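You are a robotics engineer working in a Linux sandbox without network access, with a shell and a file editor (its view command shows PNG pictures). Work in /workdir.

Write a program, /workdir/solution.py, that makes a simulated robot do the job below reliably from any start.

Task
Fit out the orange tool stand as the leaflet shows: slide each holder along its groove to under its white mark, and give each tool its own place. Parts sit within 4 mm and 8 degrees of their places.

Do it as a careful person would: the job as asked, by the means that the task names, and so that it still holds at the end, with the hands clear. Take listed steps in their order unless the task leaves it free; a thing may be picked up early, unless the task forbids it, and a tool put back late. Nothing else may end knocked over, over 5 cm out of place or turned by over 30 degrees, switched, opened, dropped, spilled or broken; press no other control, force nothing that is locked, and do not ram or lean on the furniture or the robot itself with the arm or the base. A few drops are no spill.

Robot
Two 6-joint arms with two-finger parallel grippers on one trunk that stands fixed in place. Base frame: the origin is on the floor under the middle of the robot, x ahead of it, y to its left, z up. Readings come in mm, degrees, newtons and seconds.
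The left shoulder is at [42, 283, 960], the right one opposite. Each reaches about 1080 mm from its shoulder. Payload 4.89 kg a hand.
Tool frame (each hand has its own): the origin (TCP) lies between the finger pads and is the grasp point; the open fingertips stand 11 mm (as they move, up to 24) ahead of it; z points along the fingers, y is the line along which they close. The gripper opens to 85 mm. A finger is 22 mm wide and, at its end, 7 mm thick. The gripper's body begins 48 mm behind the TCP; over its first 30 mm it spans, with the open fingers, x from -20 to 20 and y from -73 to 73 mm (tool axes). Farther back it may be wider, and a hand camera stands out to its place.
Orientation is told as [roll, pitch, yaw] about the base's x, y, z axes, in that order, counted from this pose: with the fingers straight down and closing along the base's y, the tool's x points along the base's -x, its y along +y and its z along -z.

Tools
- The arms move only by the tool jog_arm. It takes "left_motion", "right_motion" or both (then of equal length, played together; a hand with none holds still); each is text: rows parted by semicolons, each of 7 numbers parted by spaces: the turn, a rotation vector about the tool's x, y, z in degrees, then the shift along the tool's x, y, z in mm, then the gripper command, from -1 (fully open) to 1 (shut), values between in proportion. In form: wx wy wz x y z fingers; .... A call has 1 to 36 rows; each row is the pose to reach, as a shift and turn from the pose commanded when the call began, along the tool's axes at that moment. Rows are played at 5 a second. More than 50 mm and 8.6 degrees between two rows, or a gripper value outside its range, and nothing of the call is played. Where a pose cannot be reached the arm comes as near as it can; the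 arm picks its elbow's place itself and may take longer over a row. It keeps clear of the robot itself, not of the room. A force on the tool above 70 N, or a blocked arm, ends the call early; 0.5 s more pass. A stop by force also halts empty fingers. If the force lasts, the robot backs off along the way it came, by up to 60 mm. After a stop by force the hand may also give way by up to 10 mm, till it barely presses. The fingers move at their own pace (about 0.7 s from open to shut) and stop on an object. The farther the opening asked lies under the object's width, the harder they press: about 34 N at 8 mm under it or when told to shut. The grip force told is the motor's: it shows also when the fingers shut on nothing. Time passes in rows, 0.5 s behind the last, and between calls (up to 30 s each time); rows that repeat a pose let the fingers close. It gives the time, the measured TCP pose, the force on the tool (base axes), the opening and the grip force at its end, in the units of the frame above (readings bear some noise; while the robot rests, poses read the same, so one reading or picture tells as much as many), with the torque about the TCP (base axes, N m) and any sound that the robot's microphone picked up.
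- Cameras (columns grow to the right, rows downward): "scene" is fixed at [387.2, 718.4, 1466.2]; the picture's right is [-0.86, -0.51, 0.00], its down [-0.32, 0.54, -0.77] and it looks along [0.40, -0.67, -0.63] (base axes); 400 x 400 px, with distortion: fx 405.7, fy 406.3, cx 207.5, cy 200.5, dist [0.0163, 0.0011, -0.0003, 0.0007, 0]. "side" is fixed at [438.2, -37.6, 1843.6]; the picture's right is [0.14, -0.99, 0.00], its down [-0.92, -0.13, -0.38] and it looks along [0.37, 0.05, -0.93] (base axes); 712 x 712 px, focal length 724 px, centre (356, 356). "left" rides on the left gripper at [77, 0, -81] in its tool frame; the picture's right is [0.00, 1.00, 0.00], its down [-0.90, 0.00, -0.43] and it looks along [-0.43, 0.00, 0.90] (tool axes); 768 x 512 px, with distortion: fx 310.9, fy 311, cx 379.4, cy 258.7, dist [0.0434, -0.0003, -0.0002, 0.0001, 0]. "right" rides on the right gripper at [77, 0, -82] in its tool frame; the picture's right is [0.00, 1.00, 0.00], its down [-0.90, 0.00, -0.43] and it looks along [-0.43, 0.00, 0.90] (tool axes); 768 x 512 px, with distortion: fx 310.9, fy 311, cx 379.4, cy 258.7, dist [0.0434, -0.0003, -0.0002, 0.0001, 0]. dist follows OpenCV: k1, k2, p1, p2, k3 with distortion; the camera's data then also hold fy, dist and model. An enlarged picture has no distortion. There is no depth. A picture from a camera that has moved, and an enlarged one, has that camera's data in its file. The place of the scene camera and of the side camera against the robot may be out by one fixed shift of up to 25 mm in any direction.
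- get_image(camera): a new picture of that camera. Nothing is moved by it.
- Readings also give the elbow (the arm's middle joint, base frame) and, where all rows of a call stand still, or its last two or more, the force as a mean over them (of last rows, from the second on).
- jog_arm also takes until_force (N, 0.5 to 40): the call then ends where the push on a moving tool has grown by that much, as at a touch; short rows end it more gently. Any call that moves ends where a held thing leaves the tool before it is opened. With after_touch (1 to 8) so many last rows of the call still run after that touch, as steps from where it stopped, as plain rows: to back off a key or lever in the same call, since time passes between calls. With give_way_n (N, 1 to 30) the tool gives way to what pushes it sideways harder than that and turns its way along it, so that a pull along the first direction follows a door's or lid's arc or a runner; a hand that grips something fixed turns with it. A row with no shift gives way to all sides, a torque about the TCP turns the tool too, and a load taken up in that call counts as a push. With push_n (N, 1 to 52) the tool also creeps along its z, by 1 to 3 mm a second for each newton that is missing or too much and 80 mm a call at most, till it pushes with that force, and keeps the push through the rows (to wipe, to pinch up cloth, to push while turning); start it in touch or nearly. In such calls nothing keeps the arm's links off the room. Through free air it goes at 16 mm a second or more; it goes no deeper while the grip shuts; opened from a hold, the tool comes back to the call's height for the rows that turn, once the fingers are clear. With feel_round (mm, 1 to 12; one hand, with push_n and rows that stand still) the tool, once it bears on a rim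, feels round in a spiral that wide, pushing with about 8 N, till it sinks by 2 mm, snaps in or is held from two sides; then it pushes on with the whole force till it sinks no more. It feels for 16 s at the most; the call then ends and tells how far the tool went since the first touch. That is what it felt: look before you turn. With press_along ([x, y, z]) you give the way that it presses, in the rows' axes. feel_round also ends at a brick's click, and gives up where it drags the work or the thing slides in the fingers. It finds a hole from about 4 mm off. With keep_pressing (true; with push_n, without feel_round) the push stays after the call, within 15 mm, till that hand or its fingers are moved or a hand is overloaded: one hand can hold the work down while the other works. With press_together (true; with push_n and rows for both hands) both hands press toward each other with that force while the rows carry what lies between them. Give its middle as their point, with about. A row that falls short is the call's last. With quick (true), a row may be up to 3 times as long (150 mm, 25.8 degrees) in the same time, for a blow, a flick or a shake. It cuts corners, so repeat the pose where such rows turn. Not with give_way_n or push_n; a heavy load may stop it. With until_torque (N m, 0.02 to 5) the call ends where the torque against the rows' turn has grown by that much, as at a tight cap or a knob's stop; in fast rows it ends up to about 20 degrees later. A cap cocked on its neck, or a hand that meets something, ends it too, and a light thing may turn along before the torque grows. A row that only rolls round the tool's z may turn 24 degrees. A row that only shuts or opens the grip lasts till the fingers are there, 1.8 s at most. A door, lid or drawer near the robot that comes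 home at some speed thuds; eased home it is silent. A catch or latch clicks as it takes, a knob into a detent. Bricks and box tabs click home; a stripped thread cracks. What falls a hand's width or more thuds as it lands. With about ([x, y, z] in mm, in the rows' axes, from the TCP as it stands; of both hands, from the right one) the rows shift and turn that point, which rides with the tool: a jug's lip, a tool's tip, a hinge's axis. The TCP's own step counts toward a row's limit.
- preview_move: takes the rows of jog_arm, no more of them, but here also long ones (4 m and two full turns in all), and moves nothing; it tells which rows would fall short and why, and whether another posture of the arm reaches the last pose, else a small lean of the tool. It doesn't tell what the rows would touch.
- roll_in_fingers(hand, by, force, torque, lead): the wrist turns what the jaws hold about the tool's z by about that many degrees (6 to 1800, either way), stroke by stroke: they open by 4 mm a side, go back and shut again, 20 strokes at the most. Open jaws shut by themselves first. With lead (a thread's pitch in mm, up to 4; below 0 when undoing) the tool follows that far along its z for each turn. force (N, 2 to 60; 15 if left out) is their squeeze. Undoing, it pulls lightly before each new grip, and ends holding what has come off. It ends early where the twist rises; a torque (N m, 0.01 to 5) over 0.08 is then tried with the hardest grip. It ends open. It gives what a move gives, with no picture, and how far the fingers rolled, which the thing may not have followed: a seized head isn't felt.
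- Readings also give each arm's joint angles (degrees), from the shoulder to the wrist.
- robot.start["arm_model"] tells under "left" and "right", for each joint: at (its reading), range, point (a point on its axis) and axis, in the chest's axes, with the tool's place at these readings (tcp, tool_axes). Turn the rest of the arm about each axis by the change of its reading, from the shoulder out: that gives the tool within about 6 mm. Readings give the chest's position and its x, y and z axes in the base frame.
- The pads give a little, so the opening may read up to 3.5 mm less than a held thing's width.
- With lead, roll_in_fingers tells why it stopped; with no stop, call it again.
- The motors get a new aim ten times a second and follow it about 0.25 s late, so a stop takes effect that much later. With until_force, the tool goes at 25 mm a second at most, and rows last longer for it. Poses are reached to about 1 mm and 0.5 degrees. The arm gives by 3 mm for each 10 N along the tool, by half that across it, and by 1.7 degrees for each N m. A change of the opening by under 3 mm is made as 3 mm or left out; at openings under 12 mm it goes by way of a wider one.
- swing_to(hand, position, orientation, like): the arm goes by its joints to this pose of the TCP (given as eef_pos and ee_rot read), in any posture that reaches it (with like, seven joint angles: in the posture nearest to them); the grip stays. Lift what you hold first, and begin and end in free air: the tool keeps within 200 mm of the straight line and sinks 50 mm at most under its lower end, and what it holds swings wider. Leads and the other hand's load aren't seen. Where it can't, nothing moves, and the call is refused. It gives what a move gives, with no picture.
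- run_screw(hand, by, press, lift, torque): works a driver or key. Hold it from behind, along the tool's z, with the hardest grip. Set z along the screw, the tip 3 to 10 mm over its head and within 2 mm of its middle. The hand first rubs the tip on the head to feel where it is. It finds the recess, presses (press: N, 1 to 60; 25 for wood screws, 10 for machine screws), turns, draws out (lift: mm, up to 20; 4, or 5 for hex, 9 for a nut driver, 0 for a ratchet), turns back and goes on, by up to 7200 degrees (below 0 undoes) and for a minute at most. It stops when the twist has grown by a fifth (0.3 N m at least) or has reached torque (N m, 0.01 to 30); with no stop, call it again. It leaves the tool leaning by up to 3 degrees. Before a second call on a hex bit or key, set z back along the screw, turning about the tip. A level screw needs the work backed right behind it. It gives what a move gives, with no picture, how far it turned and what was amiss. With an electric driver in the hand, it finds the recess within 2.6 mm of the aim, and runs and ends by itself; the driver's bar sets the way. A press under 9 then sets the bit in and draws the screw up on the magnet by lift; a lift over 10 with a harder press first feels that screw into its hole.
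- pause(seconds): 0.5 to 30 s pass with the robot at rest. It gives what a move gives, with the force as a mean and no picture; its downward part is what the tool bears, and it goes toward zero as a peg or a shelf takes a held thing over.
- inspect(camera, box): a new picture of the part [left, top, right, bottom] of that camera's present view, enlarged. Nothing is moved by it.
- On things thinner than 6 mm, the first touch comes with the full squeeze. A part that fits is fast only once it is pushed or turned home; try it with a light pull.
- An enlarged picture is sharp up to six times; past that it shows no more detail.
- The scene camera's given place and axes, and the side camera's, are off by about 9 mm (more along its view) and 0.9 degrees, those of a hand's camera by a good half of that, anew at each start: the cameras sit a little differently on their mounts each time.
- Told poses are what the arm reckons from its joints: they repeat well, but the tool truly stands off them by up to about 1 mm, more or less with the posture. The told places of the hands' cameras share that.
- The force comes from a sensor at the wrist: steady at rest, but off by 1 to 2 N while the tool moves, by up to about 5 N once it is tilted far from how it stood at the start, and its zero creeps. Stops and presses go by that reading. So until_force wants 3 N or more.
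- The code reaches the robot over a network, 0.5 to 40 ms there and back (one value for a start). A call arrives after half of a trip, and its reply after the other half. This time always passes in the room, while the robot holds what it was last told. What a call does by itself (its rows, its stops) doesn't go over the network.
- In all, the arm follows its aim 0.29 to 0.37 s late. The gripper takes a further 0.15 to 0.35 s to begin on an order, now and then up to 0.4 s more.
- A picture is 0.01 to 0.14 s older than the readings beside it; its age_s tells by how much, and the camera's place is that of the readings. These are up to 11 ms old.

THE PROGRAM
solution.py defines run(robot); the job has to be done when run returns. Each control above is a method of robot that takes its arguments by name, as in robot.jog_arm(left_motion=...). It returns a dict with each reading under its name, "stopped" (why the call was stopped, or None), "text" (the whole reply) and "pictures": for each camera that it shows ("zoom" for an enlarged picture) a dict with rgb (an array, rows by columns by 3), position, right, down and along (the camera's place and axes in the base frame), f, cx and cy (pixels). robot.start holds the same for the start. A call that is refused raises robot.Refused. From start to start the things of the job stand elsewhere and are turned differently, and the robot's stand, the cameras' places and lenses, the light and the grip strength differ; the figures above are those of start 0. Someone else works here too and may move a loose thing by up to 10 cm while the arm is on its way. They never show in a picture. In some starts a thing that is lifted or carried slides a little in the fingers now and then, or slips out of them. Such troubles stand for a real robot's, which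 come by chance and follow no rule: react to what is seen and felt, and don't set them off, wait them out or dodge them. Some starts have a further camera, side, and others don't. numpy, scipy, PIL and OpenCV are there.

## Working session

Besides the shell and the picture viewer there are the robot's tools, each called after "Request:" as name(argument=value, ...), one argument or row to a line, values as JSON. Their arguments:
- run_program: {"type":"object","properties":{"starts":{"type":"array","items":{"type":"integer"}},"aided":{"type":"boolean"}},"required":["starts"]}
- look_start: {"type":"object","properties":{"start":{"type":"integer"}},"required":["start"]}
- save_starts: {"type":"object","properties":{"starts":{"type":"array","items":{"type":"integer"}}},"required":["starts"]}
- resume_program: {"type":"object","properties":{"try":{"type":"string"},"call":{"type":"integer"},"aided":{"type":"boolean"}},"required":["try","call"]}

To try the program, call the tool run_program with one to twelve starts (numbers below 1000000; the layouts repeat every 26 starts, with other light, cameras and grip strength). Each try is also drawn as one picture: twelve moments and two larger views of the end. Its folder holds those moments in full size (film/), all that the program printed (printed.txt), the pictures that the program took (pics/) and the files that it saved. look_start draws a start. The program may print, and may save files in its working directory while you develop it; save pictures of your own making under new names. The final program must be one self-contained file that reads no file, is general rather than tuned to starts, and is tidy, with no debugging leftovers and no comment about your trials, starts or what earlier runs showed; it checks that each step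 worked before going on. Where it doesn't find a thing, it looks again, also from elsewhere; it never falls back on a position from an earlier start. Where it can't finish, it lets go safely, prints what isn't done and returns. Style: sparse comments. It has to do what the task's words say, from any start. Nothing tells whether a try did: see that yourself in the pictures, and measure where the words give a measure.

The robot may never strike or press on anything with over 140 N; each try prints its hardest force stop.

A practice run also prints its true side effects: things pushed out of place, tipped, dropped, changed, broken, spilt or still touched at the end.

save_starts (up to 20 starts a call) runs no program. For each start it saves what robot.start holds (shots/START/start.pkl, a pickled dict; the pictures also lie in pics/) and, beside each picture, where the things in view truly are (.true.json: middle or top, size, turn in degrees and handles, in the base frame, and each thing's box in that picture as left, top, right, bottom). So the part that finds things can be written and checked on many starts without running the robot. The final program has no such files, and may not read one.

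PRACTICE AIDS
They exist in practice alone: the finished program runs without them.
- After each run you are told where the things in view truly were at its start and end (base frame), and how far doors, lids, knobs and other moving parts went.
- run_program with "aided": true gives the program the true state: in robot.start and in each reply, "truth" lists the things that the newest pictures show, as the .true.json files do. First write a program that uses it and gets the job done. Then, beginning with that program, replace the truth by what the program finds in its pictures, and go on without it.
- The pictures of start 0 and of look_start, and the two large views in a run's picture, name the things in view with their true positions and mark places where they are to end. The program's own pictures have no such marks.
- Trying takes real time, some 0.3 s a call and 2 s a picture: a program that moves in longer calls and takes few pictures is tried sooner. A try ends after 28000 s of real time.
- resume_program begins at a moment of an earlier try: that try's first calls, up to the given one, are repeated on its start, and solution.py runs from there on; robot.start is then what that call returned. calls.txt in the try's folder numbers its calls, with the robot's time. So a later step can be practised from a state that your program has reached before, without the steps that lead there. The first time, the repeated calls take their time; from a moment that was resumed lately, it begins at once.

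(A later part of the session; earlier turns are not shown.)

```bash
cd /workdir && cat src/g_hand.py src/h_shop.py
```

```text
# ---------------------------------------------------------------- moving

class Trouble(Exception):
    """A step did not go as planned. weight is what that takes from the patience with the step."""
    weight = 1


class Dropped(Trouble):
    pass


class Moved(Trouble):
    weight = 0.4


class Stuck(Trouble):
    weight = 3


STRIDE = np.array([14, 14, 9, 5, 5, 3.0])


class Arm:
    """One arm: its readings, the pose it was last told, its camera and what it holds."""

    def __init__(self, robot, hand, rng):
        self.robot, self.hand, self.rng = robot, hand, rng
        self.mount, self.asked = np.eye(4), WIDE_OPEN
        self.other = self.load = self.hold = None
        self.read(robot.start)
        self.aim = self.T
        self.side, self.rest = FLIP[hand][1, 1], self.q

    def read(self, reply):
        rot, place, self.opening, force, angles = (reply[f"{self.hand}_{key}"] for key in
                                                   ("ee_rot", "eef_pos", "opening", "contact_force", "joint angles"))
        self.T = pose(Rotation.from_euler("xyz", rot, degrees=True).as_matrix(), place) @ FINGERS_DOWN
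        self.force, self.q = np.array(force, float), np.delete(np.array(angles, float), 2)

    @property
    def parked(self):
        return np.abs(self.q - self.rest).max() < 3

    def look(self):
        """An undistorted picture of the camera's whole view."""
        rows, columns = self.robot.start["pictures"][self.hand]["rgb"].shape[:2]
        reply = self.robot.inspect(camera=self.hand, box=[0, 0, columns, rows])
        balls = [arm.balls(arm.q[None], arm.opening)[0] for arm in (self, self.other)]
        return View(reply["pictures"]["zoom"], self.T, self.mount, np.vstack([balls[0][:-3], balls[1]]))

    def play(self, poses, **options):
        """Takes the tool through the poses. Returns False if it was stopped on the way."""
        while poses:
            back, rows = inv(self.aim), []
            for T in poses[:36]:
                if apart(self.aim, T)[1] > 150:
                    break
                step = back @ T
                rows.append(" ".join(f"{v:.4f}" for v in (*np.degrees(rotvec(step)), *step[:3, 3], 1 - self.asked / 42.5)))
            reply = self.robot.jog_arm(**{self.hand + "_motion": ";".join(rows)}, **options)
            if not self.arrived(reply, poses[len(rows) - 1]):
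                return False
            poses = poses[len(rows):]
        return True

    def arrived(self, reply, T):
        self.read(reply)
        distance, degrees = apart(T, self.T)
        there = not reply["stopped"] and distance < 8 and degrees < 4
        self.aim = T if there else self.T
        if self.load and self.opening < self.asked + 2.5:
            raise Dropped(f"the {self.load.name} left the fingers")
        return there

    def unbend(self, q):
        """Swings by the joints to q, which lies just past the straight wrist that the tool's poses cannot lead through."""
        T = tool_poses(self.hand, q)[0]
        turns = Rotation.from_matrix((T @ inv(FINGERS_DOWN))[:3, :3]).as_euler("xyz", degrees=True)
        try:
            return self.arrived(self.robot.swing_to(hand=self.hand, position=T[:3, 3].tolist(), orientation=turns.tolist(),
                                                    like=np.insert(q, 2, 0).tolist()), T)
        except self.robot.Refused:
            return False

    def grip(self, opening):
        self.asked = float(np.clip(opening, 0, WIDE_OPEN))
        self.play([self.aim])

    def line(self, T, step=40.0, **options):
        distance, degrees = apart(self.aim, T)
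        return self.play(blend(self.aim, T, int(max(distance / step, degrees / min(step, 7))) + 1) + [T], **options)

    def reach(self, T):
        """Goes straight to a pose and makes up for what the arm falls short by."""
        if self.line(T) and sum(apart(T, self.T)) > 0.3:
            self.aim = self.T
            self.play([T, T])

    def feel(self, direction):
        """Presses lightly along a direction, feels round for an opening and goes into it."""
        self.play([self.aim], push_n=3, feel_round=4, press_along=(direction @ self.aim[:3, :3]).tolist())
        self.aim = self.T

    def balls(self, q, opening, load=None):
        """The arm, the balls of a load in the tool's frame, and the gripper, for rows of joint angles."""
        T = tool_poses(self.hand, q)
        carried = [] if load is None else [moved(T, load)]
        return np.concatenate([arm_balls(self.hand, q), *carried, moved(T, gripper(opening))], axis=1)

    def own_gap(self, balls, other_q):
        """How far these balls keep from the trunk, the arm's own links and the other arm."""
        body = np.concatenate([balls[:, :33], balls[:, -9:]], axis=1)
        other = self.other.balls(other_q[None], WIDE_OPEN)
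        return np.min([(balls[:, 20:, 0] - balls[:, 20:, 3]).min(axis=1) - 200,
                       ball_gaps(balls[:, -3:], balls[:, :24]) + 5, ball_gaps(balls[:, -12:-3], balls[:, :19]) - 20,
                       ball_gaps(body, np.concatenate([other[:, :33], other[:, -9:]], axis=1)) - 45], axis=0)

    def clearance(self, q, bodies):
        load = moved(self.hold, self.load.model.balls) if self.load else None
        balls = self.balls(q, max(self.opening, self.asked), load)
        return np.minimum(gaps(balls, bodies).min(axis=1, initial=FAR), self.own_gap(balls, self.other.q))

    def way(self, goal, bodies, allowed=None):
        """Joint angles to pass on a free way to goal, or None. allowed tells where the tool may go."""
        ends = np.array([self.q, goal])
        tips, room = tool_poses(self.hand, ends)[:, :3, 3], self.clearance(ends, bodies)

        def free(q):
            places = tool_poses(self.hand, q)[:, :3, 3]
            away = norm(places[:, None] - tips)
            good = self.clearance(q, bodies) > np.minimum((room - 1 + 0.12 * away).min(axis=1), 16)
            return good if allowed is None else good & (allowed(places) | (away.min(axis=1) < 60))

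        def free_between(a, b):
            q, change = np.linspace(a, b, int(norm((b - a) * STRIDE) / 14) + 3), np.abs(b - a)
            return (a[4] * b[4] > 0 or change[4] > 0.6 * change.max()) and free(q[::4]).all() and free(q).all()

        def shortened(nodes):
            way, i = [], 0
            while i < len(nodes) - 1:
                i = next(j for j in range(len(nodes) - 1, i, -1) if j == i + 1 or free_between(nodes[i], nodes[j]))
                way.append(nodes[i])
            return way

        if free_between(*ends):
            return [goal]
        nodes, known = ends, {}
        for count in 400, 800, 1600:
            share = np.clip(self.rng.uniform(-0.3, 1.3, (count, 1)), 0, 1)
            q, size = ends[0] + share * (ends[1] - ends[0]), self.rng.uniform(0.05, 1, (count, 1))
            T = tool_poses(self.hand, q)
            T[:, :3, 3] += size * self.rng.uniform((-350, -200, -40), (60, 200, 300), (count, 3))
            T[:, :3, :3] = Rotation.from_rotvec(0.2 * size * self.rng.normal(size=(count, 3))).as_matrix() @ T[:, :3, :3]
            q = joints(self.hand, T, np.sign(q[:, 4]))
            q = q[~np.isnan(q[:, 0])]
            nodes = np.vstack([nodes, q[free(q)]])
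            length = cdist(nodes * STRIDE, nodes * STRIDE)
            cost = (length + 20) ** 2 * (length <= np.sort(length, axis=1)[:, min(40, len(nodes) - 1), None])
            for _ in range(150):
                for (i, j), good in known.items():
                    if not good:
                        cost[i, j] = cost[j, i] = 0
                before, path = dijkstra(cost, False, 0, return_predecessors=True)[1], [1]
                while path[-1] > 0:
                    path.append(before[path[-1]])
                if path[-1] < 0:
                    break
                edges = list(zip(path, path[1:]))
                known.update({(i, j): free_between(nodes[i], nodes[j]) for i, j in edges if (i, j) not in known})
                if all(known[edge] for edge in edges):
                    return shortened(nodes[path[::-1]])
        return None

    def travel(self, goal, bodies, allowed=None):
        """Goes through free air to the joint angles goal."""
        way = self.way(goal, bodies, allowed)
        if way is None:
            raise Trouble("there is no free way for the arm")
        nodes = [self.q]
        for a, b in zip([self.q] + way, way):
            if a[4] * b[4] < 0:
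                before, after = (a + (b - a) * (a[4] - side * LEAST_BEND * np.sign(a[4])) / (a[4] - b[4]) for side in (1, -1))
                if not (self.follow(nodes + [before]) and self.unbend(after)):
                    raise Trouble("the wrist did not swing over")
                nodes = [self.q]
            nodes.append(b)
        if not self.follow(nodes):
            raise Trouble("the arm was stopped on its way")
        self.aim = self.T

    def follow(self, nodes):
        """Takes the joints straight from node to node, slowing down at each."""
        poses, self.aim = [], self.T
        for a, b in zip(nodes, nodes[1:]):
            share = np.linspace(0, 1, 41)
            fine = tool_poses(self.hand, a + share[:, None] * (b - a))
            least = np.abs(b - a).max() / 400 + 1e-6
            time = np.cumsum([0] + [max(d / 45, r / 7.7, least) for d, r in map(apart, fine, fine[1:])])
            steps = np.r_[0.4, np.ones(int(time[-1])), 0.5, 0.15]
            share = np.interp(np.cumsum(steps) / steps.sum() * time[-1], time, share)
            poses += list(tool_poses(self.hand, a + share[:, None] * (b - a)))
        return self.play(poses + poses[-1:])


# ---------------------------------------------------------------- looking

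LIKELY = 0.29


def past_board(eyes, points):
    """Which lines of sight the board hides, all in the stand's frame."""
    hidden = False
    for x in 0, 18:
        a, b = eyes - x * EX, points - x * EX
        cross = a + (b - a) * (a[..., :1] / ((a - b)[..., :1] + 1e-9))
        hidden |= (a[..., 0] * b[..., 0] < 0) & (np.abs(cross[..., 1]) < BOARD_END + 8) & (cross[..., 2] < BOARD_TOP + 8)
    return hidden


class Workshop:
    """What is known of the bench, and how to learn more by looking."""

    def __init__(self, robot):
        self.rng = np.random.default_rng(1)
        self.left, self.right = self.arms = [Arm(robot, hand, self.rng) for hand in HANDS]
        self.left.other, self.right.other = self.right, self.left
        self.fixed = {name: Body(name, shape) for name, shape in furniture().items()}
        self.board = self.fixed["board"]
        self.parts = {name: Part(name, model) for kind, model in models().items()
                      for name in (("inner peg", "outer peg") if kind == "peg" else (kind,))}
        self.unexplored = Body("unexplored bench", plain(box((-282, 411), (-451, 960), (0, 115))))

    def bodies(self, *but):
        everything = [*self.fixed.values(), *self.parts.values(), self.unexplored]
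        return [body for body in everything if body.T is not None and body not in but]

    def park(self, arm):
        if not arm.parked:
            arm.travel(arm.rest, self.bodies())

    def roomy(self, arm, q, opening):
        return gaps(arm.balls(q[None], opening), self.bodies()).min() > 7

    def go(self, arm, q, opening=None):
        """Parks the other arm and travels to q; a load stays over the bench. Empty fingers take on the opening."""
        def over_bench(places):
            return np.all(apply(inv(self.board.T), places)[:, :2] > BENCH_LOW + 20, axis=1)

        self.park(arm.other)
        if opening is not None and (opening < arm.asked or self.roomy(arm, arm.q, opening)):
            arm.asked = opening
        arm.travel(q, self.bodies(arm.load), over_bench if arm.load else None)
        if opening is not None and arm.asked != opening:
            arm.grip(opening)

    def vantage(self, arms, points, need, distance, used=(), along=(0.2, 0, -1), spread=(0.5, 0.5, 0), count=4000):
        """The gain, arm and joint angles from which a camera sees the most of the points, from a new side."""
        rng = self.rng
        target = points[rng.choice(len(points), count, p=need / need.sum())]
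        along = unit(rng.normal(along, spread, (count, 3))) @ self.board.T[:3, :3].T
        right = unit(np.cross(rng.normal(size=(count, 3)), along))
        eyes = target - along * distance * rng.uniform(0.85, 1.3, (count, 1))
        cameras = np.tile(np.eye(4), (count, 1, 1))
        cameras[:, :3] = np.stack([right, np.cross(along, right), along, eyes], axis=-1)
        cameras = cameras @ turn(EX, -12)
        options = []
        for arm in arms:
            q = joints(arm.hand, cameras @ inv(CAMERA))
            index = np.flatnonzero(~np.isnan(q[:, 0]))[:3000]
            local = apply(inv(cameras[index]), points)
            x, y = local[..., 0] / local[..., 2], local[..., 1] / local[..., 2]
            seen = (local[..., 2] > 0) & (np.abs(x) < 1.0) & (y > -0.68) & (y < 0.15)
            seen &= ~past_board(apply(inv(self.board.T), eyes[index])[:, None], apply(inv(self.board.T), points))
            gain = (seen * worth(eyes[index, None] - points, distance)) @ need
            gain *= np.exp(-norm((q[index] - arm.q) * STRIDE) / 3000) * (1 - 0.5 * strain(q[index]))
            for view in used:
                gain *= np.clip(norm(eyes[index] - view.T[:3, 3]) / (0.5 * distance), 0.1, 1)
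            options += [(g, arm, q[i]) for g, i in zip(gain, index) if g > 0]
        options.sort(key=lambda option: -option[0])
        for gain, arm, q in options[:300]:
            balls = arm.balls(q[None], WIDE_OPEN)
            if min(gaps(balls, self.bodies()).min(), arm.own_gap(balls, arm.other.rest)[0]) > 18:
                return gain, arm, q
        return 0, None, None

    def view_of(self, points, used, distance=220, arms=None, along=(0.2, 0, -1), spread=(0.5, 1, 0)):
        """A picture of the points from a new side, in a list that is empty if there is no such side."""
        points = np.atleast_2d(points)
        for scale in 1, 1.5, 2.2:
            _, arm, q = self.vantage(arms or self.arms, points, np.ones(len(points)), scale * distance, used, along,
                                     scale * np.array(spread), 40000 // len(points))
            if arm:
                self.go(arm, q, WIDE_OPEN)
                return [arm.look()]
        return []

    def locate_stand(self):
        """Looks round from where the hands start, then has each of them look at the stand's face."""
        fixed = [fixed_view(picture) for name, picture in self.left.robot.start["pictures"].items() if name not in HANDS]
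        homes, views = [shift(arm.T[:3, 3]) for arm in self.arms], []
        for yaw, pitch in (0, -35), (-40, -35), (40, -35), (-70, -20), (0, -15):
            for arm, home in zip(self.arms, homes):
                q = joints(arm.hand, home @ turn(EZ, yaw) @ turn(EY, pitch) @ FINGERS_DOWN)
                if arm.own_gap(arm.balls(q, WIDE_OPEN), arm.other.q)[0] > 0:
                    arm.travel(q[0], [])
                    views.append(arm.look())
            self.board.T = find_stand(fixed + views, self.rng)
            if self.board.T is not None and self.calibrate(views):
                break
        else:
            raise Trouble("the orange stand is not to be seen")
        self.unexplored.T = self.board.T
        self.choose_rests()
        face = apply(self.board.T, [(-10, y, z) for y in (-BOARD_END, 0, BOARD_END) for z in (0, BOARD_TOP)])
        for arm in self.arms:
            views += self.view_of(face, (), 400, [arm], (1, 0, -0.8), (0, 0.5, 0.1))
        self.calibrate(views)
        return views

    def choose_rests(self):
        for arm in self.arms:
            rests = joints(arm.hand, [shift(400, y * arm.side, z) @ FINGERS_DOWN for y in (560, 480, 400) for z in (1170, 1260)])
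            arm.rest = rests[np.argmax(gaps(arm.balls(rests, WIDE_OPEN) + (0, 0, 0, 25), self.bodies()).min(axis=1))]

    def calibrate(self, views):
        found = calibrate(views, self.board, self.fixed["feet"].shape, [arm.mount for arm in self.arms])
        for body in self.fixed.values():
            body.T = self.board.T
        return found

    def bench_points(self, spacing, centre=None, radius=np.inf):
        x, y = np.meshgrid(np.arange(BENCH_LOW[0] + 10, BENCH_HIGH[0], spacing), np.arange(BENCH_LOW[1] + 10, 560, spacing))
        points = np.c_[x.ravel(), y.ravel(), np.zeros(x.size)]
        points = apply(self.board.T, points[self.board.shape.distance(points + 15 * EZ) > 5])
        return points if centre is None else points[norm((points - centre)[:, :2]) < radius]

    def search(self, views, centre=None, radius=np.inf):
        screens = [self.fixed[name] for name in ("board", "posts", "block", "clamp post", "shelf")]
        return Search(views, self.bench_points(4.5, centre, radius), self.bench_points(20), screens)

    def explore(self, arms, points, need, used, distance=300):
        """Takes a picture of the points that need it most, and lessens their need."""
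        gain, arm, q = self.vantage(arms, points + 15 * EZ, need, distance, used)
        if gain < 0.004 * len(points):
            return []
        self.go(arm, q, WIDE_OPEN)
        view = arm.look()
        need *= 1 - 0.6 * worth(view.T[:3, 3] - points, distance) * view.shows(points + 15 * EZ, [self.board])
        return [view]

    def survey(self):
        """Finds the stand, then the parts."""
        views = self.locate_stand()
        points = self.bench_points(35)
        x, y = apply(inv(self.board.T), points)[:, :2].T
        need, close = np.where((x < 0) | (y > 0), 1.0, 0.5), []
        for _ in range(10):
            close += self.explore(self.arms, points, need, close)
        views += close
        self.calibrate(views)
        for looks in self.behind_board, self.fill_in, self.fill_in, self.fill_in, None:
            search = self.search(views)
            for part in self.parts.values():
                if part.T is None:
                    score, T = search.find(part.model, self.bodies(self.unexplored))
                    part.T = T if score > LIKELY else None
            if looks is None or all(part.T is not None for part in self.parts.values()):
                break
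            looks(views)
        self.unexplored.T = None

    def behind_board(self, views):
        """Adds pictures along the back of the board."""
        for y in 150, -150, 0:
            views += self.view_of(apply(self.board.T, (34, y, 40)), views, 260)

    def fill_in(self, views):
        """Adds pictures of what the others show least."""
        points = self.bench_points(35)
        need = np.exp(-3 * sum(worth(view.T[:3, 3] - points, 300) * view.shows(points + 15 * EZ, [self.board]) for view in views))
        for _ in range(2):
            views += self.explore(self.arms, points, need, views)

    def seek(self, part):
        """Looks for a part that is not where it was: first near there, then all over the bench."""
        views = []
        for centre, radius, looks in [(part.last_seen, 150, 3)] * (part.last_seen is not None) + [(None, np.inf, 10)]:
            points = self.bench_points(30, centre, radius)
            need = np.ones(len(points))
            for k in range(looks if len(points) else 0):
                views += self.explore(self.arms, points, need, views)
                if k == 4:
                    self.behind_board(views)
                score, T = self.search(views, centre, radius).find(part.model, self.bodies(part), fallen=True)
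                if score > LIKELY:
                    middle = apply(T, part.shape.middle)
                    closer = self.view_of(middle, views)
                    views += closer
                    score, T = self.search(views, middle, 60).find(part.model, self.bodies(part), fallen=True)
                    if score > LIKELY and self.search(closer or views, middle, 60).judge(part.model, T, self.bodies(part))[0] > LIKELY - 0.05:
                        part.T = T
                        return
        part.last_seen = None
        raise Stuck(f"the {part.name} is not to be found")

    def lose(self, part):
        part.last_seen, part.T, part.placed = part.middle, None, False

    def confirm(self, view, target):
        """Brings the loose parts in a view up to date. Raises Moved if the target or another one has been moved."""
        changed = []
        for part in [part for part in self.bodies() if isinstance(part, Part) and not part.placed]:
            others, T, tilt = self.bodies(part), part.T, 0.5 if part.upright else 3
            if part is not target and norm(part.middle - view.T[:3, 3]) > 330:
                continue
            freedom = freedoms((tilt, tilt, 3), (3, 3, 0.4))
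            fit = Fit([view], part.shape, T, freedom, others)
            if part is not target and (fit.seen < 40 or fit.agreement > 0.35):
                continue
            search = self.search([view], part.middle, 125)
            here = search.judge(part.model, fit.T, others)[0]
            score, elsewhere = search.find(part.model, others)
            rival = Fit([view], part.shape, elsewhere, freedom, others) if score > max(1.2 * here, LIKELY) else fit
            if rival.agreement > fit.agreement + 0.05:
                part.T = rival.T
            elif part is target and here < LIKELY - 0.08 and fit.agreement < 0.4:
                self.lose(part)
                raise Moved(f"the {part.name} is gone")
            elif part is target:
                part.T = fit.T
            if max(part.off(T)) > 6:
                changed.append(part.name)
        if changed:
            raise Moved(f"the {changed[0]} has moved")

    def sight_load(self, arm, view):
        """Measures how the load sits in the fingers."""
        part, pads = arm.load, apply(inv(arm.hold), (fingertip(arm.opening) - 12) * EZ)
        freedom, others = freedoms((1.5, 6, 1.5), (4, 0.7, 4), arm.T), self.bodies(part)

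        def fit(x=0, z=0, degrees=0):
            T = arm.T @ shift(x, 0, z) @ turn(EY, degrees) @ arm.hold
            return Fit([view], part.shape, T, freedom, others, (2.5, 1.0, 0.5, 0.3), pads)

        best = fit()
        if best.agreement < 0.5:
            trials = [fit(*start) for start in itertools.product((-6, 0, 6), (-3, 4, 11), (-12, 0, 12))]
            best = max(trials + [best], key=lambda trial: trial.agreement + 0.05 * (trial is best))
        if best.agreement > 0.25:
            arm.hold = inv(arm.T) @ best.T
        part.T = arm.T @ arm.hold

    def sight_board(self, view, near):
        """The board's pose as this picture shows it, the truest near a point."""
        fit = Fit([view], self.board.shape, self.board.T, freedoms((0.1, 0.1, 0.15), (1, 1, 1)), self.bodies(self.board),
                  (1.5, 0.7, 0.4), apply(inv(self.board.T), near))
        return fit.T if fit.agreement > 0.4 else self.board.T

    def sight_holder(self, view, holder, near):
        """The pose of a hung holder as this picture shows it, or None. What is on the holder moves with it."""
        board, others = self.sight_board(view, near), self.bodies(holder, *holder.contents)
        y = (inv(self.board.T) @ holder.T)[1, 3]

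        def fit(offset):
            contents = [Body(part.name, part.shape, shift(offset * board[:3, 1]) @ part.T) for part in holder.contents]
            return Fit([view], holder.shape, board @ hung(holder.name, y + offset),
                       freedoms((0.15, 0.4, 0.2), (0.3, 3, 0.3), board), others + contents, (2.5, 1, 0.5))

        best = fit(0)
        if best.agreement < 0.65 and best.seen > 30:
            best = max([best, *map(fit, range(-48, 49, 8))], key=lambda trial: trial.agreement + 0.05 * (trial is best))
        if best.agreement < 0.45 or best.seen < 30:
            return None
        holder.move(self.board.T @ hung(holder.name, (inv(board) @ best.T)[1, 3]))
        return best.T
```

```bash
cd /workdir && cat src/i_plan.py
```

```text
# ---------------------------------------------------------------- choosing a grasp

CLEAR, BACK, APART = 32.0, 60.0, 100.0


class Rating:
    """The cost of each of many ways for the tool, and the loose parts that block it. tools has a row for each
    station of the ways; at the last one the fingers open and draw back. carried are the load's gaps to the bodies."""

    def __init__(self, shop, arm, part, tools, closed, opened, back, carried=FAR, margin=4):
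        self.bodies, stations, count = shop.bodies(part), len(tools), tools.shape[1]
        loose = np.array([isinstance(body, Part) and not body.placed and body.name != "disc" for body in self.bodies])
        self.tools = np.concatenate([tools, [tools[-1] @ shift(0, 0, -d) for d in (0, 0.4 * back, back)]])
        q = np.hstack([joints(arm.hand, self.tools, bend).reshape(stations + 3, count, 6) for bend in (1, -1)])
        live = np.all(np.abs(np.diff(q, axis=0)) < 40, axis=(0, 2))
        gap, promise = np.tile(np.full((count, len(loose)), carried), (2, 1)), np.where(live, 0.0, -np.inf)
        for k in dict.fromkeys([stations, stations - 1, len(q) - 1, *range(len(q))]):
            index = np.flatnonzero(live)
            balls = arm.balls(q[k, index], np.broadcast_to(closed if k < stations else opened, count)[index % count])
            balls[:, np.r_[:33, -9:0], 3] += margin
            gap[index] = np.minimum(gap[index], gaps(balls, self.bodies))
            least = gap[index][:, ~loose].min(axis=1)
            if k in (0, stations - 1, len(q) - 1):
                least = np.minimum(least, arm.own_gap(balls, arm.other.rest) + margin + 2)
            live[index] = least > 2
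            promise[index] += np.minimum(least, 2) + 30 * live[index]
        blocked = (gap < 3) & loose
        tight = 3 * np.clip(1 - gap / [6 if body.name == "bench" else 14 for body in self.bodies], 0, 1) ** 2
        cost = tight.sum(axis=1) + 6 * blocked.sum(axis=1) + 3 * strain(q).max(axis=0) ** 2 + 3 * (q[0, :, 4] < 0)
        best = np.where(live, -1e4 + cost, -promise).reshape(2, count).argmin(axis=0) * count + np.arange(count)
        self.q, self.blocked, self.promise, self.cost = q[:, best], blocked[best], promise[best], np.where(live, cost, np.inf)[best]

    def blockers(self, index):
        return [body for body, blocked in zip(self.bodies, self.blocked[index]) if blocked]


def lifts(T):
    return np.array([shift(0, 0, z) @ T for z in (50, 25, 0)])


class Options:
    """The best way to use each of a part's grasps along a path, among the part's symmetries."""

    def __init__(self, shop, arm, part, path, back, carried=FAR, wanted=None):
        T, width, _ = part.model.grasps
        self.wanted = np.arange(len(T)) if wanted is None else np.flatnonzero(wanted)
        self.count = len(part.model.symmetries)
        self.hands = (part.model.symmetries @ T[self.wanted, None]).reshape(-1, 4, 4)
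        width = np.repeat(width[self.wanted], self.count)
        self.rating = Rating(shop, arm, part, path[:, None] @ self.hands, width, width + SPARE, back, carried)
        self.cost, self.clear_cost = np.full((2, len(T)), np.inf)
        self.cost[self.wanted] = self.rating.cost.reshape(-1, self.count).min(axis=1)
        self.clear_cost[self.wanted] = np.where(self.rating.blocked.any(axis=1), np.inf, self.rating.cost).reshape(-1, self.count).min(axis=1)

    def best(self, grasp):
        first = np.searchsorted(self.wanted, grasp) * self.count
        return first + np.argmin(self.rating.cost[first:first + self.count])


class Pick:
    """How an arm takes a part: hand is the tool's pose in the part's frame, hold the part's in the tool's once the
    fingers have shut, away the poses that lift it out, swept the balls that must stay clear."""

    def __init__(self, arm, part, cost, hand, hold, width, ratings):
        self.arm, self.part, self.cost, self.hand, self.hold, self.width = arm, part, cost, hand, hold, width
        rating, index = ratings[0]
        self.ready = min(width + SPARE, WIDE_OPEN)
        self.start, self.away = rating.q[-1, index], inv(rating.tools[-3, index]) @ rating.tools[-5::-1, index]
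        self.blockers = list(dict.fromkeys(body for rating, index in ratings for body in rating.blockers(index)))
        self.q = np.vstack([rating.q[:, index] for rating, index in ratings])

    @property
    def swept(self):
        return self.arm.balls(self.q, self.width + SPARE, moved(self.hold, self.part.model.balls)).reshape(-1, 4)


def cheapest(picks):
    return min(picks, key=lambda pick: pick.cost, default=None)


def direct_pick(shop, part, T, places, failed=()):
    """The best grasp of a part lying at T that also suits its place, given each arm's options there."""
    grasps, width, own = part.model.grasps
    picks = []
    for arm, place in zip(shop.arms, places):
        pick = Options(shop, arm, part, lifts(T), BACK, wanted=place.cost < np.inf)
        cost = own + pick.cost + place.cost + 0.3 * arm.parked + shunned(failed, arm, grasps)
        k = np.argmin(cost)
        if cost[k] < np.inf:
            i = pick.best(k)
            ratings = [(pick.rating, i), (place.rating, place.best(k))]
            picks.append(Pick(arm, part, cost[k], pick.hands[i], inv(pick.hands[i]), width[k], ratings))
    return cheapest(picks)


def best_place(shop, part, places):
    """The best way to hold a part at its place, as a pick that stands for no more than that."""
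    _, width, own = part.model.grasps
    arm, place = min(zip(shop.arms, places), key=lambda pair: np.min(own + pair[1].cost))
    k = np.argmin(own + place.cost)
    i = place.best(k)
    return Pick(arm, part, own[k] + place.cost[k], place.hands[i], inv(place.hands[i]), width[k], [(place.rating, i)])


def shunned(failed, arm, hands):
    """A cost for the tool poses that are turned much like those of picks that failed."""
    return sum(1.5 * (np.einsum("sij,nij->ns", (pick.part.model.symmetries @ pick.hand)[:, :3, :3], hands[:, :3, :3])
                      .max(axis=1) > 2.9) for pick in failed if pick.arm is arm)


def any_pick(shop, part, failed=()):
    """The best grasp by which a part can be taken from where it is, if need be a skewed one, and set down again."""
    model, rng, picks = part.model, shop.rng, []
    (grasps, width, _), own = model.grasps, model.lifting_costs
    limit = np.array([16, 8, 16, 4, 0, 3.0])
    for arm in shop.arms:
        count = 60000
        k, spin = rng.integers(len(grasps), size=count), rng.integers(len(model.symmetries), size=count)
        skew = limit * rng.uniform(-1, 1, (count, 6)) * (rng.random((count, 1)) < 0.8)
        for _ in range(5):
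            square = model.symmetries[spin] @ grasps[k]
            hands = square @ twists(skew)
            keep = np.flatnonzero(reachable(arm.hand, part.T @ hands) & ((part.T @ hands)[:, 2, 2] < 0.05))[:2500]
            fingers = moved(hands[keep], gripper(width[k[keep]] + SPARE))
            keep = keep[np.min(part.shape.distance(fingers[..., :3]) - fingers[..., 3], axis=1) > 0.5]
            if not len(keep):
                break
            k, spin, skew, square, hands = k[keep], spin[keep], skew[keep], square[keep], hands[keep]
            lifted = shift(0, 0, 20) @ part.T @ hands
            tools = np.array([lifted @ shift(0, 0, -BACK), lifted, part.T @ hands])
            rating = Rating(shop, arm, part, tools, width[k], width[k] + SPARE, BACK, margin=1)
            cost = rating.cost + own[k] + (norm(skew[:, :3] * (1, 0, 0.7)) / 8) ** 2 + shunned(failed, arm, hands)
            order = np.lexsort((-rating.promise, cost))[:25]
            i = order[0]
            if cost[i] < np.inf:
                hold = inv(square[i] @ twists(skew[i:i + 1] * (0, 1, 0, 1, 0, 1))[0])
                picks.append(Pick(arm, part, cost[i], hands[i], hold, width[k[i]], [(rating, i)]))
            if cost[i] < 3:
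                break
            order = np.tile(order, 40)
            k, spin = k[order], spin[order]
            skew = np.clip(skew[order] + 0.2 * limit * rng.normal(size=(len(order), 6)), -limit, limit)
    return cheapest(picks)


def hand_gaps(hand, opening, hands, widths):
    """How far a hand that lets go and draws back keeps from each of other hands that come to take hold."""
    def swept(width):
        return np.concatenate([gripper(width + SPARE)[..., ::2, :], gripper(width)[..., 1::2, :],
                               moved(shift(0, 0, -40), gripper(width + SPARE)[..., 1::2, :])], axis=-2)

    mine = moved(hand, swept(opening))
    return np.array([(cdist(balls[:, :3], mine[:, :3]) - balls[:, 3:] - mine[:, 3]).min() for balls in moved(hands, swept(widths))])


def handover(shop, giver, places):
    """Where the giver holds its load out, how the other arm takes it, and whether that suits the load's place.
    If it does not, it lets the giver take the load back in a way that does."""
    taker, part, rng = giver.other, giver.load, shop.rng
    grasps, width, own = part.model.grasps
    back, onward = (own + places[shop.arms.index(arm)].clear_cost for arm in (giver, taker))
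    k = np.unique(np.r_[np.argsort(onward)[:100], rng.integers(len(grasps), size=500)])
    hands = part.model.symmetries[rng.integers(len(part.model.symmetries), size=len(k))] @ grasps[k]

    def crowding(hand, opening):
        gap = hand_gaps(hand, opening, hands, width[k])
        return np.where(gap > 5, 4 * np.clip(1 - gap / 30, 0, 1), np.inf)

    cost = np.min([onward[k]] + [own[k] + 20 + back[j] + crowding(grasps[j], width[j]) for j in np.argsort(back)[:24:4]], axis=0)
    cost += crowding(inv(giver.hold), giver.opening)
    if cost.min() == np.inf:
        raise Trouble(f"the {part.name} cannot be passed from hand to hand")
    chance = np.exp(-cost + cost.min())
    i = rng.choice(len(k), 40000, p=chance / chance.sum())
    T = shop.board.T @ twists(np.c_[Rotation.random(len(i), random_state=rng).as_rotvec(degrees=True),
                                    rng.uniform((*BENCH_LOW + 50, 100), (0, 500, 400), (len(i), 3))])
    keep = np.flatnonzero(reachable(giver.hand, T @ inv(giver.hold)) & reachable(taker.hand, T @ hands[i]))[:1500]
    i, T = i[keep], T[keep]
    giving = Rating(shop, giver, part, (T @ inv(giver.hold))[None], giver.opening, giver.opening + SPARE, APART, margin=15,
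                    carried=gaps(moved(T, part.model.balls + (0, 0, 0, 20)), shop.bodies(part)))
    taking = Rating(shop, taker, part, (T @ hands[i])[None], width[k[i]], width[k[i]] + SPARE, APART, margin=15)
    a, b = (arm.balls(rating.q[0], WIDE_OPEN)[:, np.r_[:33, -9:0]] for arm, rating in ((giver, giving), (taker, taking)))
    free = np.minimum(ball_gaps(a[:, :33], b), ball_gaps(a, b[:, :33])) > 60
    cost = cost[i] + giving.cost + taking.cost + T[:, 2, 3] / 100 + norm((giving.q[0] - giver.q) * STRIDE) / 1000
    cost = np.where(free & ~giving.blocked.any(axis=1) & ~taking.blocked.any(axis=1), cost, np.inf)
    if cost.min(initial=np.inf) == np.inf:
        raise Trouble(f"there is no room to pass the {part.name} from hand to hand")
    n = np.argmin(cost)
    return giving.q[0, n], Pick(taker, part, cost[n], hands[i[n]], inv(hands[i[n]]), width[k[i[n]]], [(taking, n)]), onward[k[i[n]]] < np.inf
```

```bash
cd /workdir && cat src/j_job.py
```

```text
# ---------------------------------------------------------------- the steps of the leaflet

class Step:
    """A part, its support, its place in the support's frame and the poses in that frame that lead there."""

    def __init__(self, part, support, place, way):
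        self.part, self.support, self.place, self.way = part, support, place, np.array(way)
        self.failed, self.trouble = [], None

    @property
    def goal(self):
        return self.support.T @ self.place

    @property
    def path(self):
        return self.support.T @ self.way

    def carried(self, shop):
        bodies = shop.bodies(self.part)
        gap = gaps(moved(self.path, self.part.model.balls), bodies).min(axis=0)
        return np.where([body is self.support for body in bodies], FAR, gap)

    def options(self, shop):
        return [Options(shop, arm, self.part, self.path, CLEAR, self.carried(shop)) for arm in shop.arms]

    def sight(self, shop, arm):
        """Looks at the load and its support. Returns what gives the tool's pose for the part's in the support's frame."""
        view = arm.look()
        shop.sight_load(arm, view)
        support, hand = self.sight_support(shop, view), inv(arm.hold)
        return lambda local: support @ local @ hand

    def error(self):
        """How far the part's middle is from its place, in the support's axes."""
        return apply(inv(self.support.T), self.part.middle) - apply(self.place, self.part.shape.middle)

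    def correction(self):
        """The point of the part to push, the way to push it and the fingers' opening, if it needs that."""
        return None


class Hang(Step):
    """A holder enters its groove at one end of the board, tipped back a little, which gives it the most play.
    If it can only be held for so far, it is pushed for the rest."""

    def __init__(self, part, board, side, tongue_width, flank, held_for=np.inf):
        mark, self.groove = MARKS[part.name]
        self.side, self.flank, self.mouth = side, np.array(flank, float), side * (BOARD_END + tongue_width / 2)
        self.length = abs(self.mouth - mark)
        self.depth = min(held_for, self.length)
        way = [shift(-35, 0, 20) @ self.entered(-10), self.entered(-10)]
        way += [self.entered(d) for d in np.linspace(0, self.depth, int(self.depth / 40) + 2)]
        super().__init__(part, board, hung(part.name, mark), way)

    def entered(self, depth):
        return shift(-0.9, self.mouth - self.side * depth, self.groove + 1.3) @ turn(EY, 3) @ shift(0, 0, -NECK)

    def sight_support(self, shop, view):
        return shop.sight_board(view, self.part.middle)

    def deliver(self, shop, arm):
        along = -self.side * self.support.T[:3, 1]
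        arm.line(self.sight(shop, arm)(self.entered(-10)), 8, until_force=6)
        for x, z in (0, 0), (0, 0), (0, 3), (0, -3), (-2, 0):
            tool = self.sight(shop, arm)
            arm.reach(tool(shift(x, 0, z) @ self.entered(-4)))
            arm.feel(along)
            if self.progress(arm, tool) > 12 and self.runs_true(shop, arm):
                tool, depth = self.sight(shop, arm), self.held_depth(shop, arm)
                for _ in range(4):
                    if abs(depth - self.progress(arm, tool)) > 1:
                        arm.line(shift((depth - self.progress(arm, tool)) * along) @ arm.aim, 5, until_force=12)
                if self.progress(arm, tool) > 30:
                    return
            arm.line(shift((-10 - self.progress(arm, tool)) * along) @ arm.aim, 5)
        arm.line(tool(self.way[0]))
        raise Trouble(f"the {self.part.name} does not enter its groove")

    def held_depth(self, shop, arm):
        """How far the hand goes with the holder: as far as it is free to."""
        depths = np.linspace(self.depth, self.length, 9)
        paths = self.support.T @ np.array([[self.entered(d) for d in row] for row in np.linspace(self.depth, depths, 6)])
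        rating = Rating(shop, arm, self.part, paths @ inv(arm.hold), arm.opening, arm.opening + SPARE, CLEAR)
        free = (rating.cost < rating.cost[0] + 2) & ~rating.blocked.any(axis=1) & (rating.q[0, :, 4] * arm.q[4] > 0)
        return depths[free].max(initial=self.depth)

    def progress(self, arm, tool):
        return -self.side * (arm.T[:3, 3] - tool(self.entered(0))[:3, 3]) @ self.support.T[:3, 1]

    def runs_true(self, shop, arm):
        """Whether the held holder lies level and in line with its groove."""
        self.sight(shop, arm)
        local = inv(self.support.T) @ self.part.T
        x, _, z = apply(local, (0, 0, NECK))
        return abs(x + 1) < 4.5 and abs(z - self.groove - 1) < 6 and abs(local[2, 1]) < 0.15

    def find(self, shop, view):
        return shop.sight_holder(view, self.part, self.part.middle) is not None

    def correction(self):
        miss = self.error()[1]
        if abs(miss) > 1.8:
            return self.flank * (1, np.sign(miss), 1), -miss * self.support.T[:3, 1], 0


class Stow(Step):
    """A part goes on a holder."""

    def __init__(self, part, holder, place, way):
        super().__init__(part, holder, place, way)
        holder.tenants.append(part)

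    def sight_support(self, shop, view):
        T = shop.sight_holder(view, self.support, self.part.middle)
        return shop.sight_board(view, self.part.middle) @ inv(shop.board.T) @ self.support.T if T is None else T

    def find(self, shop, view):
        support = self.sight_support(shop, view)
        starts = [inv(self.support.T) @ self.part.T, self.place]
        fits = [Fit([view], self.part.shape, support @ start, self.freedom, shop.bodies(self.part)) for start in starts]
        fit = max(fits, key=lambda fit: fit.agreement)
        if fit.agreement > 0.4 and fit.seen > 25:
            self.part.T = self.support.T @ inv(support) @ fit.T
            return True


class Lower(Stow):
    """A part goes straight down into its holder, by so far, until it is felt to stand."""

    freedom = freedoms((1, 1, 1.5), (0.7, 0.7, 0.4))

    def __init__(self, part, holder, place, depth):
        self.depth = depth
        super().__init__(part, holder, place, [shift(0, 0, z) @ place for z in np.linspace(depth + 14, 0, 4)])

    def deliver(self, shop, arm):
        for x, y in (0, 0), (0, 0), (2, 0), (-2, 0), (0, 2), (0, -2):
            tool = self.sight(shop, arm)
            arm.reach(tool(shift(x, y, self.depth + 6) @ self.place))
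            if arm.line(tool(shift(x, y, self.depth - 8) @ self.place), 1.5, until_force=3):
                arm.line(tool(shift(0, 0, 4) @ self.place), 5, until_force=5)
                free = arm.line(tool(shift(0, 0, -6) @ self.place), 1, until_force=3)
                if not free and (arm.T[:3, 3] - tool(self.place)[:3, 3])[2] < 4:
                    return
            arm.line(tool(self.way[0]), 15)
        raise Trouble(f"the {self.part.name} does not go in")


class Loop(Stow):
    """A ring goes over a peg. If it has to be let go early, it is pushed for the rest."""

    freedom = freedoms((1, 2.5, 2.5), (2.5, 0.7, 0.7))

    def __init__(self, part, peg, bore, middle, let_go):
        def at(x, drop=0):
            return shift(x, 0, PEG_HEIGHT - drop) @ turn(EY, -90)

        way = [at(-95), at(-67), at(let_go), at(let_go, bore - 6)]
        super().__init__(part, peg, at(middle, bore - 7), way)

    def deliver(self, shop, arm):
        tool = self.sight(shop, arm)
        arm.reach(tool(self.way[0]))
        for local in self.way[1:-1]:
            if not arm.line(tool(local), 4, until_force=4):
                arm.line(tool(self.way[0]))
                raise Trouble(f"the {self.part.name} catches on its peg")
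        arm.line(tool(self.way[-1]), 2, until_force=3)

    def correction(self):
        miss = self.error()[0]
        if miss < -2:
            front = -self.support.T[:3, 0] * self.part.shape.high[2] + 10 * EZ
            return front @ self.part.T[:3, :3], -miss * self.support.T[:3, 0], 40


def leaflet(parts, board):
    """The leaflet's panels, each with its steps."""
    def in_rack(rack, names, level, depths):
        return [Lower(parts[name], parts[rack], shift(HOLE_DEPTH, y, level), depth)
                for name, y, depth in zip(names, (-HOLE_PITCH, 0, HOLE_PITCH), depths)]

    return [[Hang(parts["pocket"], board, -1, 50, (-20, 31, 16))],
            [Lower(parts["cork block"], parts["pocket"], shift(-22.8, 0, 37.6), 28)],
            [Hang(parts["walnut rack"], board, 1, 70, (-20, 56, 14), 55)],
            in_rack("walnut rack", ("gold centre", "black centre", "silver centre"), 27.7 - 40, (40, 40, 40)),
            [Hang(parts["beech rack"], board, 1, 70, (-20, 56, 11), 55)],
            in_rack("beech rack", ("blue tool", "green tool", "red tool"), 21.7, (85, 75, 60)),
            [Hang(parts[peg], board, -1, 34, (-20, 6.5, PEG_HEIGHT)) for peg in ("inner peg", "outer peg")],
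            [Loop(parts["tape"], parts["outer peg"], 25, -18.2, -18.2), Loop(parts["disc"], parts["inner peg"], 13, -12.2, -42)]]


# ---------------------------------------------------------------- the job

class Fitter(Workshop):
    def __init__(self, robot):
        super().__init__(robot)
        self.panels = leaflet(self.parts, self.board)
        self.step_of = {step.part: step for step in self.steps}
        self.lanes = Body("lanes", plain(box((-95, 70), (-325, 325), (0, 300)), box((0, 400), (-260, 260), (0, 300))))

    @property
    def steps(self):
        return sum(self.panels, [])

    def arrange(self, panel):
        """Fills a rack from its other end if the hands get at it much better that way."""
        costs = []
        for _ in range(2):
            panel.reverse()
            costs.append(0)
            for step in panel:
                with self.turn_of(step):
                    costs[-1] += min(np.min(step.part.model.lifting_costs + place.cost) for place in step.options(self))
        if costs[0] + 3 < costs[1]:
            panel.reverse()

    @contextlib.contextmanager
    def turn_of(self, step):
        """Plans as if the steps before this one were done."""
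        earlier = [(s, s.part.T) for s in self.steps[:self.steps.index(step)] if not s.part.placed]
        for s, _ in earlier:
            s.part.T, s.part.placed = s.goal, True
        try:
            yield
        finally:
            for s, T in earlier:
                s.part.T, s.part.placed = T, False

    def take(self, pick):
        arm = pick.arm
        try:
            self.go(arm, pick.start, WIDE_OPEN if self.roomy(arm, pick.start, WIDE_OPEN) else pick.ready)
            self.confirm(arm.look(), pick.part)
            self.grasp(pick)
        except Trouble as trouble:
            if not isinstance(trouble, Moved):
                self.step_of[pick.part].failed.append(pick)
            raise

    def grasp(self, pick):
        arm, part = pick.arm, pick.part
        grasp, arm.asked = part.T @ pick.hand, pick.ready
        arm.line(grasp @ shift(0, 0, -BACK))
        arm.reach(grasp @ shift(0, 0, -0.7 * BACK))
        arm.line(grasp, 5, until_force=6)
        if apart(arm.T, grasp)[0] < 3.5:
            arm.grip(pick.width - 11)
            if pick.width - 6 < arm.opening < pick.width + 4:
                arm.load, arm.hold = part, pick.hold
                for away in pick.away:
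                    arm.line(grasp @ away, 12)
                return
            arm.grip(pick.ready)
        arm.line(grasp @ shift(0, 0, -BACK), 15)
        raise Trouble(f"the fingers missed the {part.name}")

    def let_go(self, arm, back=CLEAR):
        part, arm.load = arm.load, None
        part.T = arm.T @ arm.hold
        arm.grip(arm.opening + SPARE)
        arm.line(arm.aim @ shift(0, 0, -back), back / 3)

    def free_spot(self, arm, swept=np.zeros((0, 4))):
        """A free spot of the bench for the load, best one from which it can be taken to its place: the load's pose
        there, the joint angles above it and whether it is such a one. None if there is no spot."""
        part, step, count = arm.load, self.step_of[arm.load], 6000
        self.sight_load(arm, arm.look())
        self.lanes.T = self.board.T
        with self.turn_of(step):
            places = step.options(self)
        for rest in sorted(part.model.rests, key=lambda rest: angle(rest[2, :3], part.model.rests[0][2, :3])):
            low, high = BENCH_LOW + part.shape.radius + 12, (120, 500)
            spots = np.c_[np.zeros((count, 2)), self.rng.uniform(-180, 180, count), self.rng.uniform(low, high, (count, 2)), np.zeros(count)]
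            spots = self.board.T @ twists(spots) @ rest @ part.model.symmetries[self.rng.integers(len(part.model.symmetries), size=count)]
            spots = spots[~np.isnan(joints(arm.hand, spots @ inv(arm.hold))[:, 0])][:1500]
            balls = moved(spots, part.model.balls[::1 + len(part.model.balls) // 40] + (0, 0, 0, 25))
            room = gaps(balls, self.bodies(part, self.fixed["bench"]) + [self.lanes]).min(axis=1) + 25
            centres = apply(spots, [part.shape.middle])
            low = swept[swept[:, 2] - swept[:, 3] < self.board.T[2, 3] + 100]
            room = np.minimum(room, np.min(norm(centres - low[:, :3]) - low[:, 3], axis=1, initial=200) - part.shape.radius + 5)
            spots, room = spots[room > 10], room[room > 10]
            rating = Rating(self, arm, part, lifts(spots) @ inv(arm.hold), arm.opening, arm.opening + SPARE, CLEAR)
            cost = rating.cost + 3 * (1 - room / 55) ** 2 + 20 * rating.blocked.any(axis=1)
            best = []
            for i in np.argsort(cost + self.rng.uniform(0, 1, len(cost)))[:24]:
                if cost[i] < 20:
                    with self.turn_of(step):
                        onward = direct_pick(self, part, spots[i], places)
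                    best.append((onward is None, cost[i] + (onward.cost if onward else 0), i))
            if best:
                useless, _, i = min(best)
                return spots[i], rating.q[0, i], not useless

    def set_down(self, arm, spot):
        if spot is None:
            raise Trouble(f"there is no room to put the {arm.load.name} down")
        part, (T, above, _) = arm.load, spot
        self.go(arm, above)
        self.sight_load(arm, arm.look())
        seat = T @ inv(arm.hold)
        arm.line(shift(0, 0, 7) @ seat, 5, until_force=5)
        arm.line(shift(0, 0, -2) @ seat, 0.6, until_force=3)
        self.let_go(arm)
        part.T = T

    def hand_over(self, giver, places):
        """Passes the load to the other hand, and back if need be. Returns the arm that holds it as its place needs."""
        for _ in range(3):
            q, pick, suits = handover(self, giver, places)
            self.go(giver, q)
            self.sight_load(giver, giver.look())
            pick.arm.asked = pick.ready
            pick.arm.travel(pick.start, self.bodies())
            self.grasp(pick)
            self.let_go(giver, APART)
            self.park(giver)
            giver = pick.arm
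            self.sight_load(giver, giver.look())
            if suits:
                break
        return giver

    def move_aside(self, part, swept, depth=0):
        pick = any_pick(self, part, self.step_of[part].failed)
        if pick is None or depth > 2:
            raise Stuck(f"the {part.name} is in the way")
        if pick.blockers:
            return self.move_aside(pick.blockers[0], np.vstack([swept, pick.swept]), depth + 1)
        self.take(pick)
        self.set_down(pick.arm, self.free_spot(pick.arm, swept))

    def fetch(self, step):
        """Takes the step's part in a way that suits its place, after moving it or what is in the way if need be."""
        for _ in range(8):
            for part in self.parts.values():
                if part.T is None and (part is step.part or part.last_seen is not None):
                    self.seek(part)
            places = step.options(self)
            if min(place.cost.min() for place in places) == np.inf:
                break
            direct = direct_pick(self, step.part, step.part.T, places, step.failed)
            pick = direct or any_pick(self, step.part, step.failed)
            if pick is None:
                raise Stuck(f"the {step.part.name} is out of reach")
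            hindered = pick if direct or pick.blockers else best_place(self, step.part, places)
            if hindered.blockers:
                self.move_aside(hindered.blockers[0], hindered.swept)
                continue
            self.take(pick)
            if direct:
                return pick.arm
            spot = self.free_spot(pick.arm)
            if spot is None or not spot[-1]:
                return self.hand_over(pick.arm, places)
            self.set_down(pick.arm, spot)
        raise Stuck(f"there is no way to take the {step.part.name} to its place")

    def bring(self, arm, step):
        """Carries the load to the start of its way."""
        hands = step.part.model.symmetries @ inv(arm.hold)
        rating = Rating(self, arm, step.part, step.path[:, None] @ hands, arm.opening, arm.opening + SPARE, CLEAR, step.carried(self))
        i = np.argmin(rating.cost)
        if rating.cost[i] == np.inf or rating.blocked[i].any():
            raise Trouble(f"the {step.part.name} is held the wrong way")
        arm.hold = inv(hands[i])
        self.go(arm, rating.q[0, i])

    def push(self, part, point, way, opening):
        """Pushes a point of a hung part along a way with the fingertips, or clears the room for that."""
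        along, length = unit(way), norm(way)
        turns = np.array([swing(EZ, along) @ turn(EZ, spin) @ turn(EY, tilt)
                          for spin in range(0, 360, 10) for tilt in range(-100, 101, 10)])
        edge = 11 * np.clip(3 * turns[:, :3, 0] @ along, -1, 1)[:, None] * EX + fingertip(opening) * EZ
        turns[:, :3, 3] = apply(part.T, point) - 25 * along - np.einsum("nij,nj->ni", turns[:, :3, :3], edge)
        for _ in range(8):
            balls = moved(inv(part.T) @ turns, gripper(opening))
            gap = part.shape.distance(balls[..., :3]) - balls[..., 3]
            turns[:, :3, 3] += gap.min(axis=1)[:, None] * along
        turns = turns[(gap[:, :FINGER_BALLS].min(axis=1) < 0.2) & (gap[:, FINGER_BALLS:].min(axis=1) > 2)]
        tools = np.array([shift(d * along) @ turns for d in np.linspace(-12, length, int(length / 40) + 2)])
        tools = np.concatenate([tools[:1] @ shift(0, 0, -CLEAR), tools])
        slant, choices = 1 - turns[:, :3, 2] @ along, []
        for arm in self.arms:
            rating = Rating(self, arm, part, tools, opening, opening, CLEAR)
            cost = rating.cost + 0.5 * arm.parked + (2 * slant + 20 * turns[:, 2, 1] ** 2 if opening else slant ** 2)
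            choices.append((cost.min(), arm, rating, np.argmin(cost)))
        cost, arm, rating, i = min(choices, key=lambda choice: choice[0])
        if cost == np.inf:
            return
        if rating.blockers(i):
            return self.move_aside(rating.blockers(i)[0], arm.balls(rating.q[:, i], opening).reshape(-1, 4))
        self.go(arm, rating.q[0, i], opening)
        arm.reach(tools[1, i])
        arm.line(shift((length + 12) * along) @ arm.aim, 4, until_force=12)
        gone = np.clip((arm.T[:3, 3] - turns[i, :3, 3]) @ along, 0, None)
        part.move(shift(gone * along) @ part.T)
        arm.line(shift(-6 * along) @ arm.aim)
        arm.line(arm.aim @ shift(0, 0, -CLEAR), 15)

    def faces(self, arm, step):
        """Whether the camera has a near view of the part, and one from the front unless it is far off its place."""
        camera = arm.T @ CAMERA
        x, y, z = apply(inv(camera), step.part.middle)
        sideways = abs(unit(step.part.middle - camera[:3, 3]) @ self.board.T[:3, 1])
        return z < 280 and abs(x) < 0.6 * z and -0.55 * z < y < 0.3 * z and (sideways < 0.55 or abs(step.error()[1]) > 10)

    def check(self, step):
        """Finds the part near where it was left on the stand, from more sides if need be."""
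        part, views = step.part, []
        arm = next((arm for arm in self.arms if self.faces(arm, step)), None)
        for _ in range(3):
            if views or arm is None:
                _, arm, q = self.vantage(self.arms, part.middle[None], np.ones(1), 190, views, (1, 0, -0.9), (0, 0.2, 0.3))
                if arm is None:
                    break
                self.go(arm, q, WIDE_OPEN)
            if arm.asked < WIDE_OPEN and self.roomy(arm, arm.q, WIDE_OPEN):
                arm.grip(WIDE_OPEN)
            views.append(arm.look())
            if step.find(self, views[-1]):
                return
        self.lose(part)
        raise Trouble(f"the {part.name} is not on the stand")

    def settle(self, step):
        """Checks a part on the stand and pushes it to its place if it is short of it."""
        self.check(step)
        for _ in range(4):
            if step.correction() is not None:
                self.push(step.part, *step.correction())
                self.check(step)
        distance, degrees = step.part.off(step.goal)
        if distance > 4 or degrees > 8:
            raise Trouble(f"the {step.part.name} is {distance:.0f} mm and {degrees:.0f} degrees off its place")

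    def do(self, step):
        part = step.part
        if not part.placed:
            arm = self.fetch(step)
            self.bring(arm, step)
            try:
                step.deliver(self, arm)
            except Dropped:
                part.T, arm.load = arm.T @ arm.hold, None
            if arm.load:
                self.let_go(arm)
            part.placed = True
        self.settle(step)

    def recover(self, trouble):
        """Frees the hands after a trouble."""
        for arm in self.arms:
            for _ in range(2):
                try:
                    if arm.load and not isinstance(trouble, Dropped):
                        self.set_down(arm, self.free_spot(arm))
                except Trouble as further:
                    trouble = further
            if arm.load:
                part = arm.load
                if not isinstance(trouble, Dropped):
                    arm.line(shift(0, 0, -400) @ arm.aim, 5, until_force=4)
                    self.let_go(arm)
                part.T, arm.load = arm.T @ arm.hold, None
                self.lose(part)

    def work(self, step):
        """Tries a step until it is done or patience is used up."""
        patience = 6
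        while patience > 0 and (step.support is self.board or step.support.placed):
            try:
                self.do(step)
                step.trouble = None
                return
            except Trouble as trouble:
                step.trouble, patience = trouble, patience - trouble.weight
                self.recover(trouble)
        step.trouble = step.trouble or f"the {step.support.name} is not up"

    def fit_out(self):
        """Does the steps in their order, then goes over them once more to see that all still holds."""
        self.survey()
        for panel in self.panels:
            if len(panel) == 3:
                self.arrange(panel)
            for step in panel:
                self.work(step)
        for step in self.steps:
            self.work(step)
        for arm in self.arms:
            self.park(arm)
        for step in self.steps:
            if step.trouble:
                print(f"Not done: the {step.part.name}, because {step.trouble}.")


def run(robot):
    try:
        Fitter(robot).fit_out()
    except Trouble as trouble:
        print(f"The stand is not fitted out, because {trouble}.")
```

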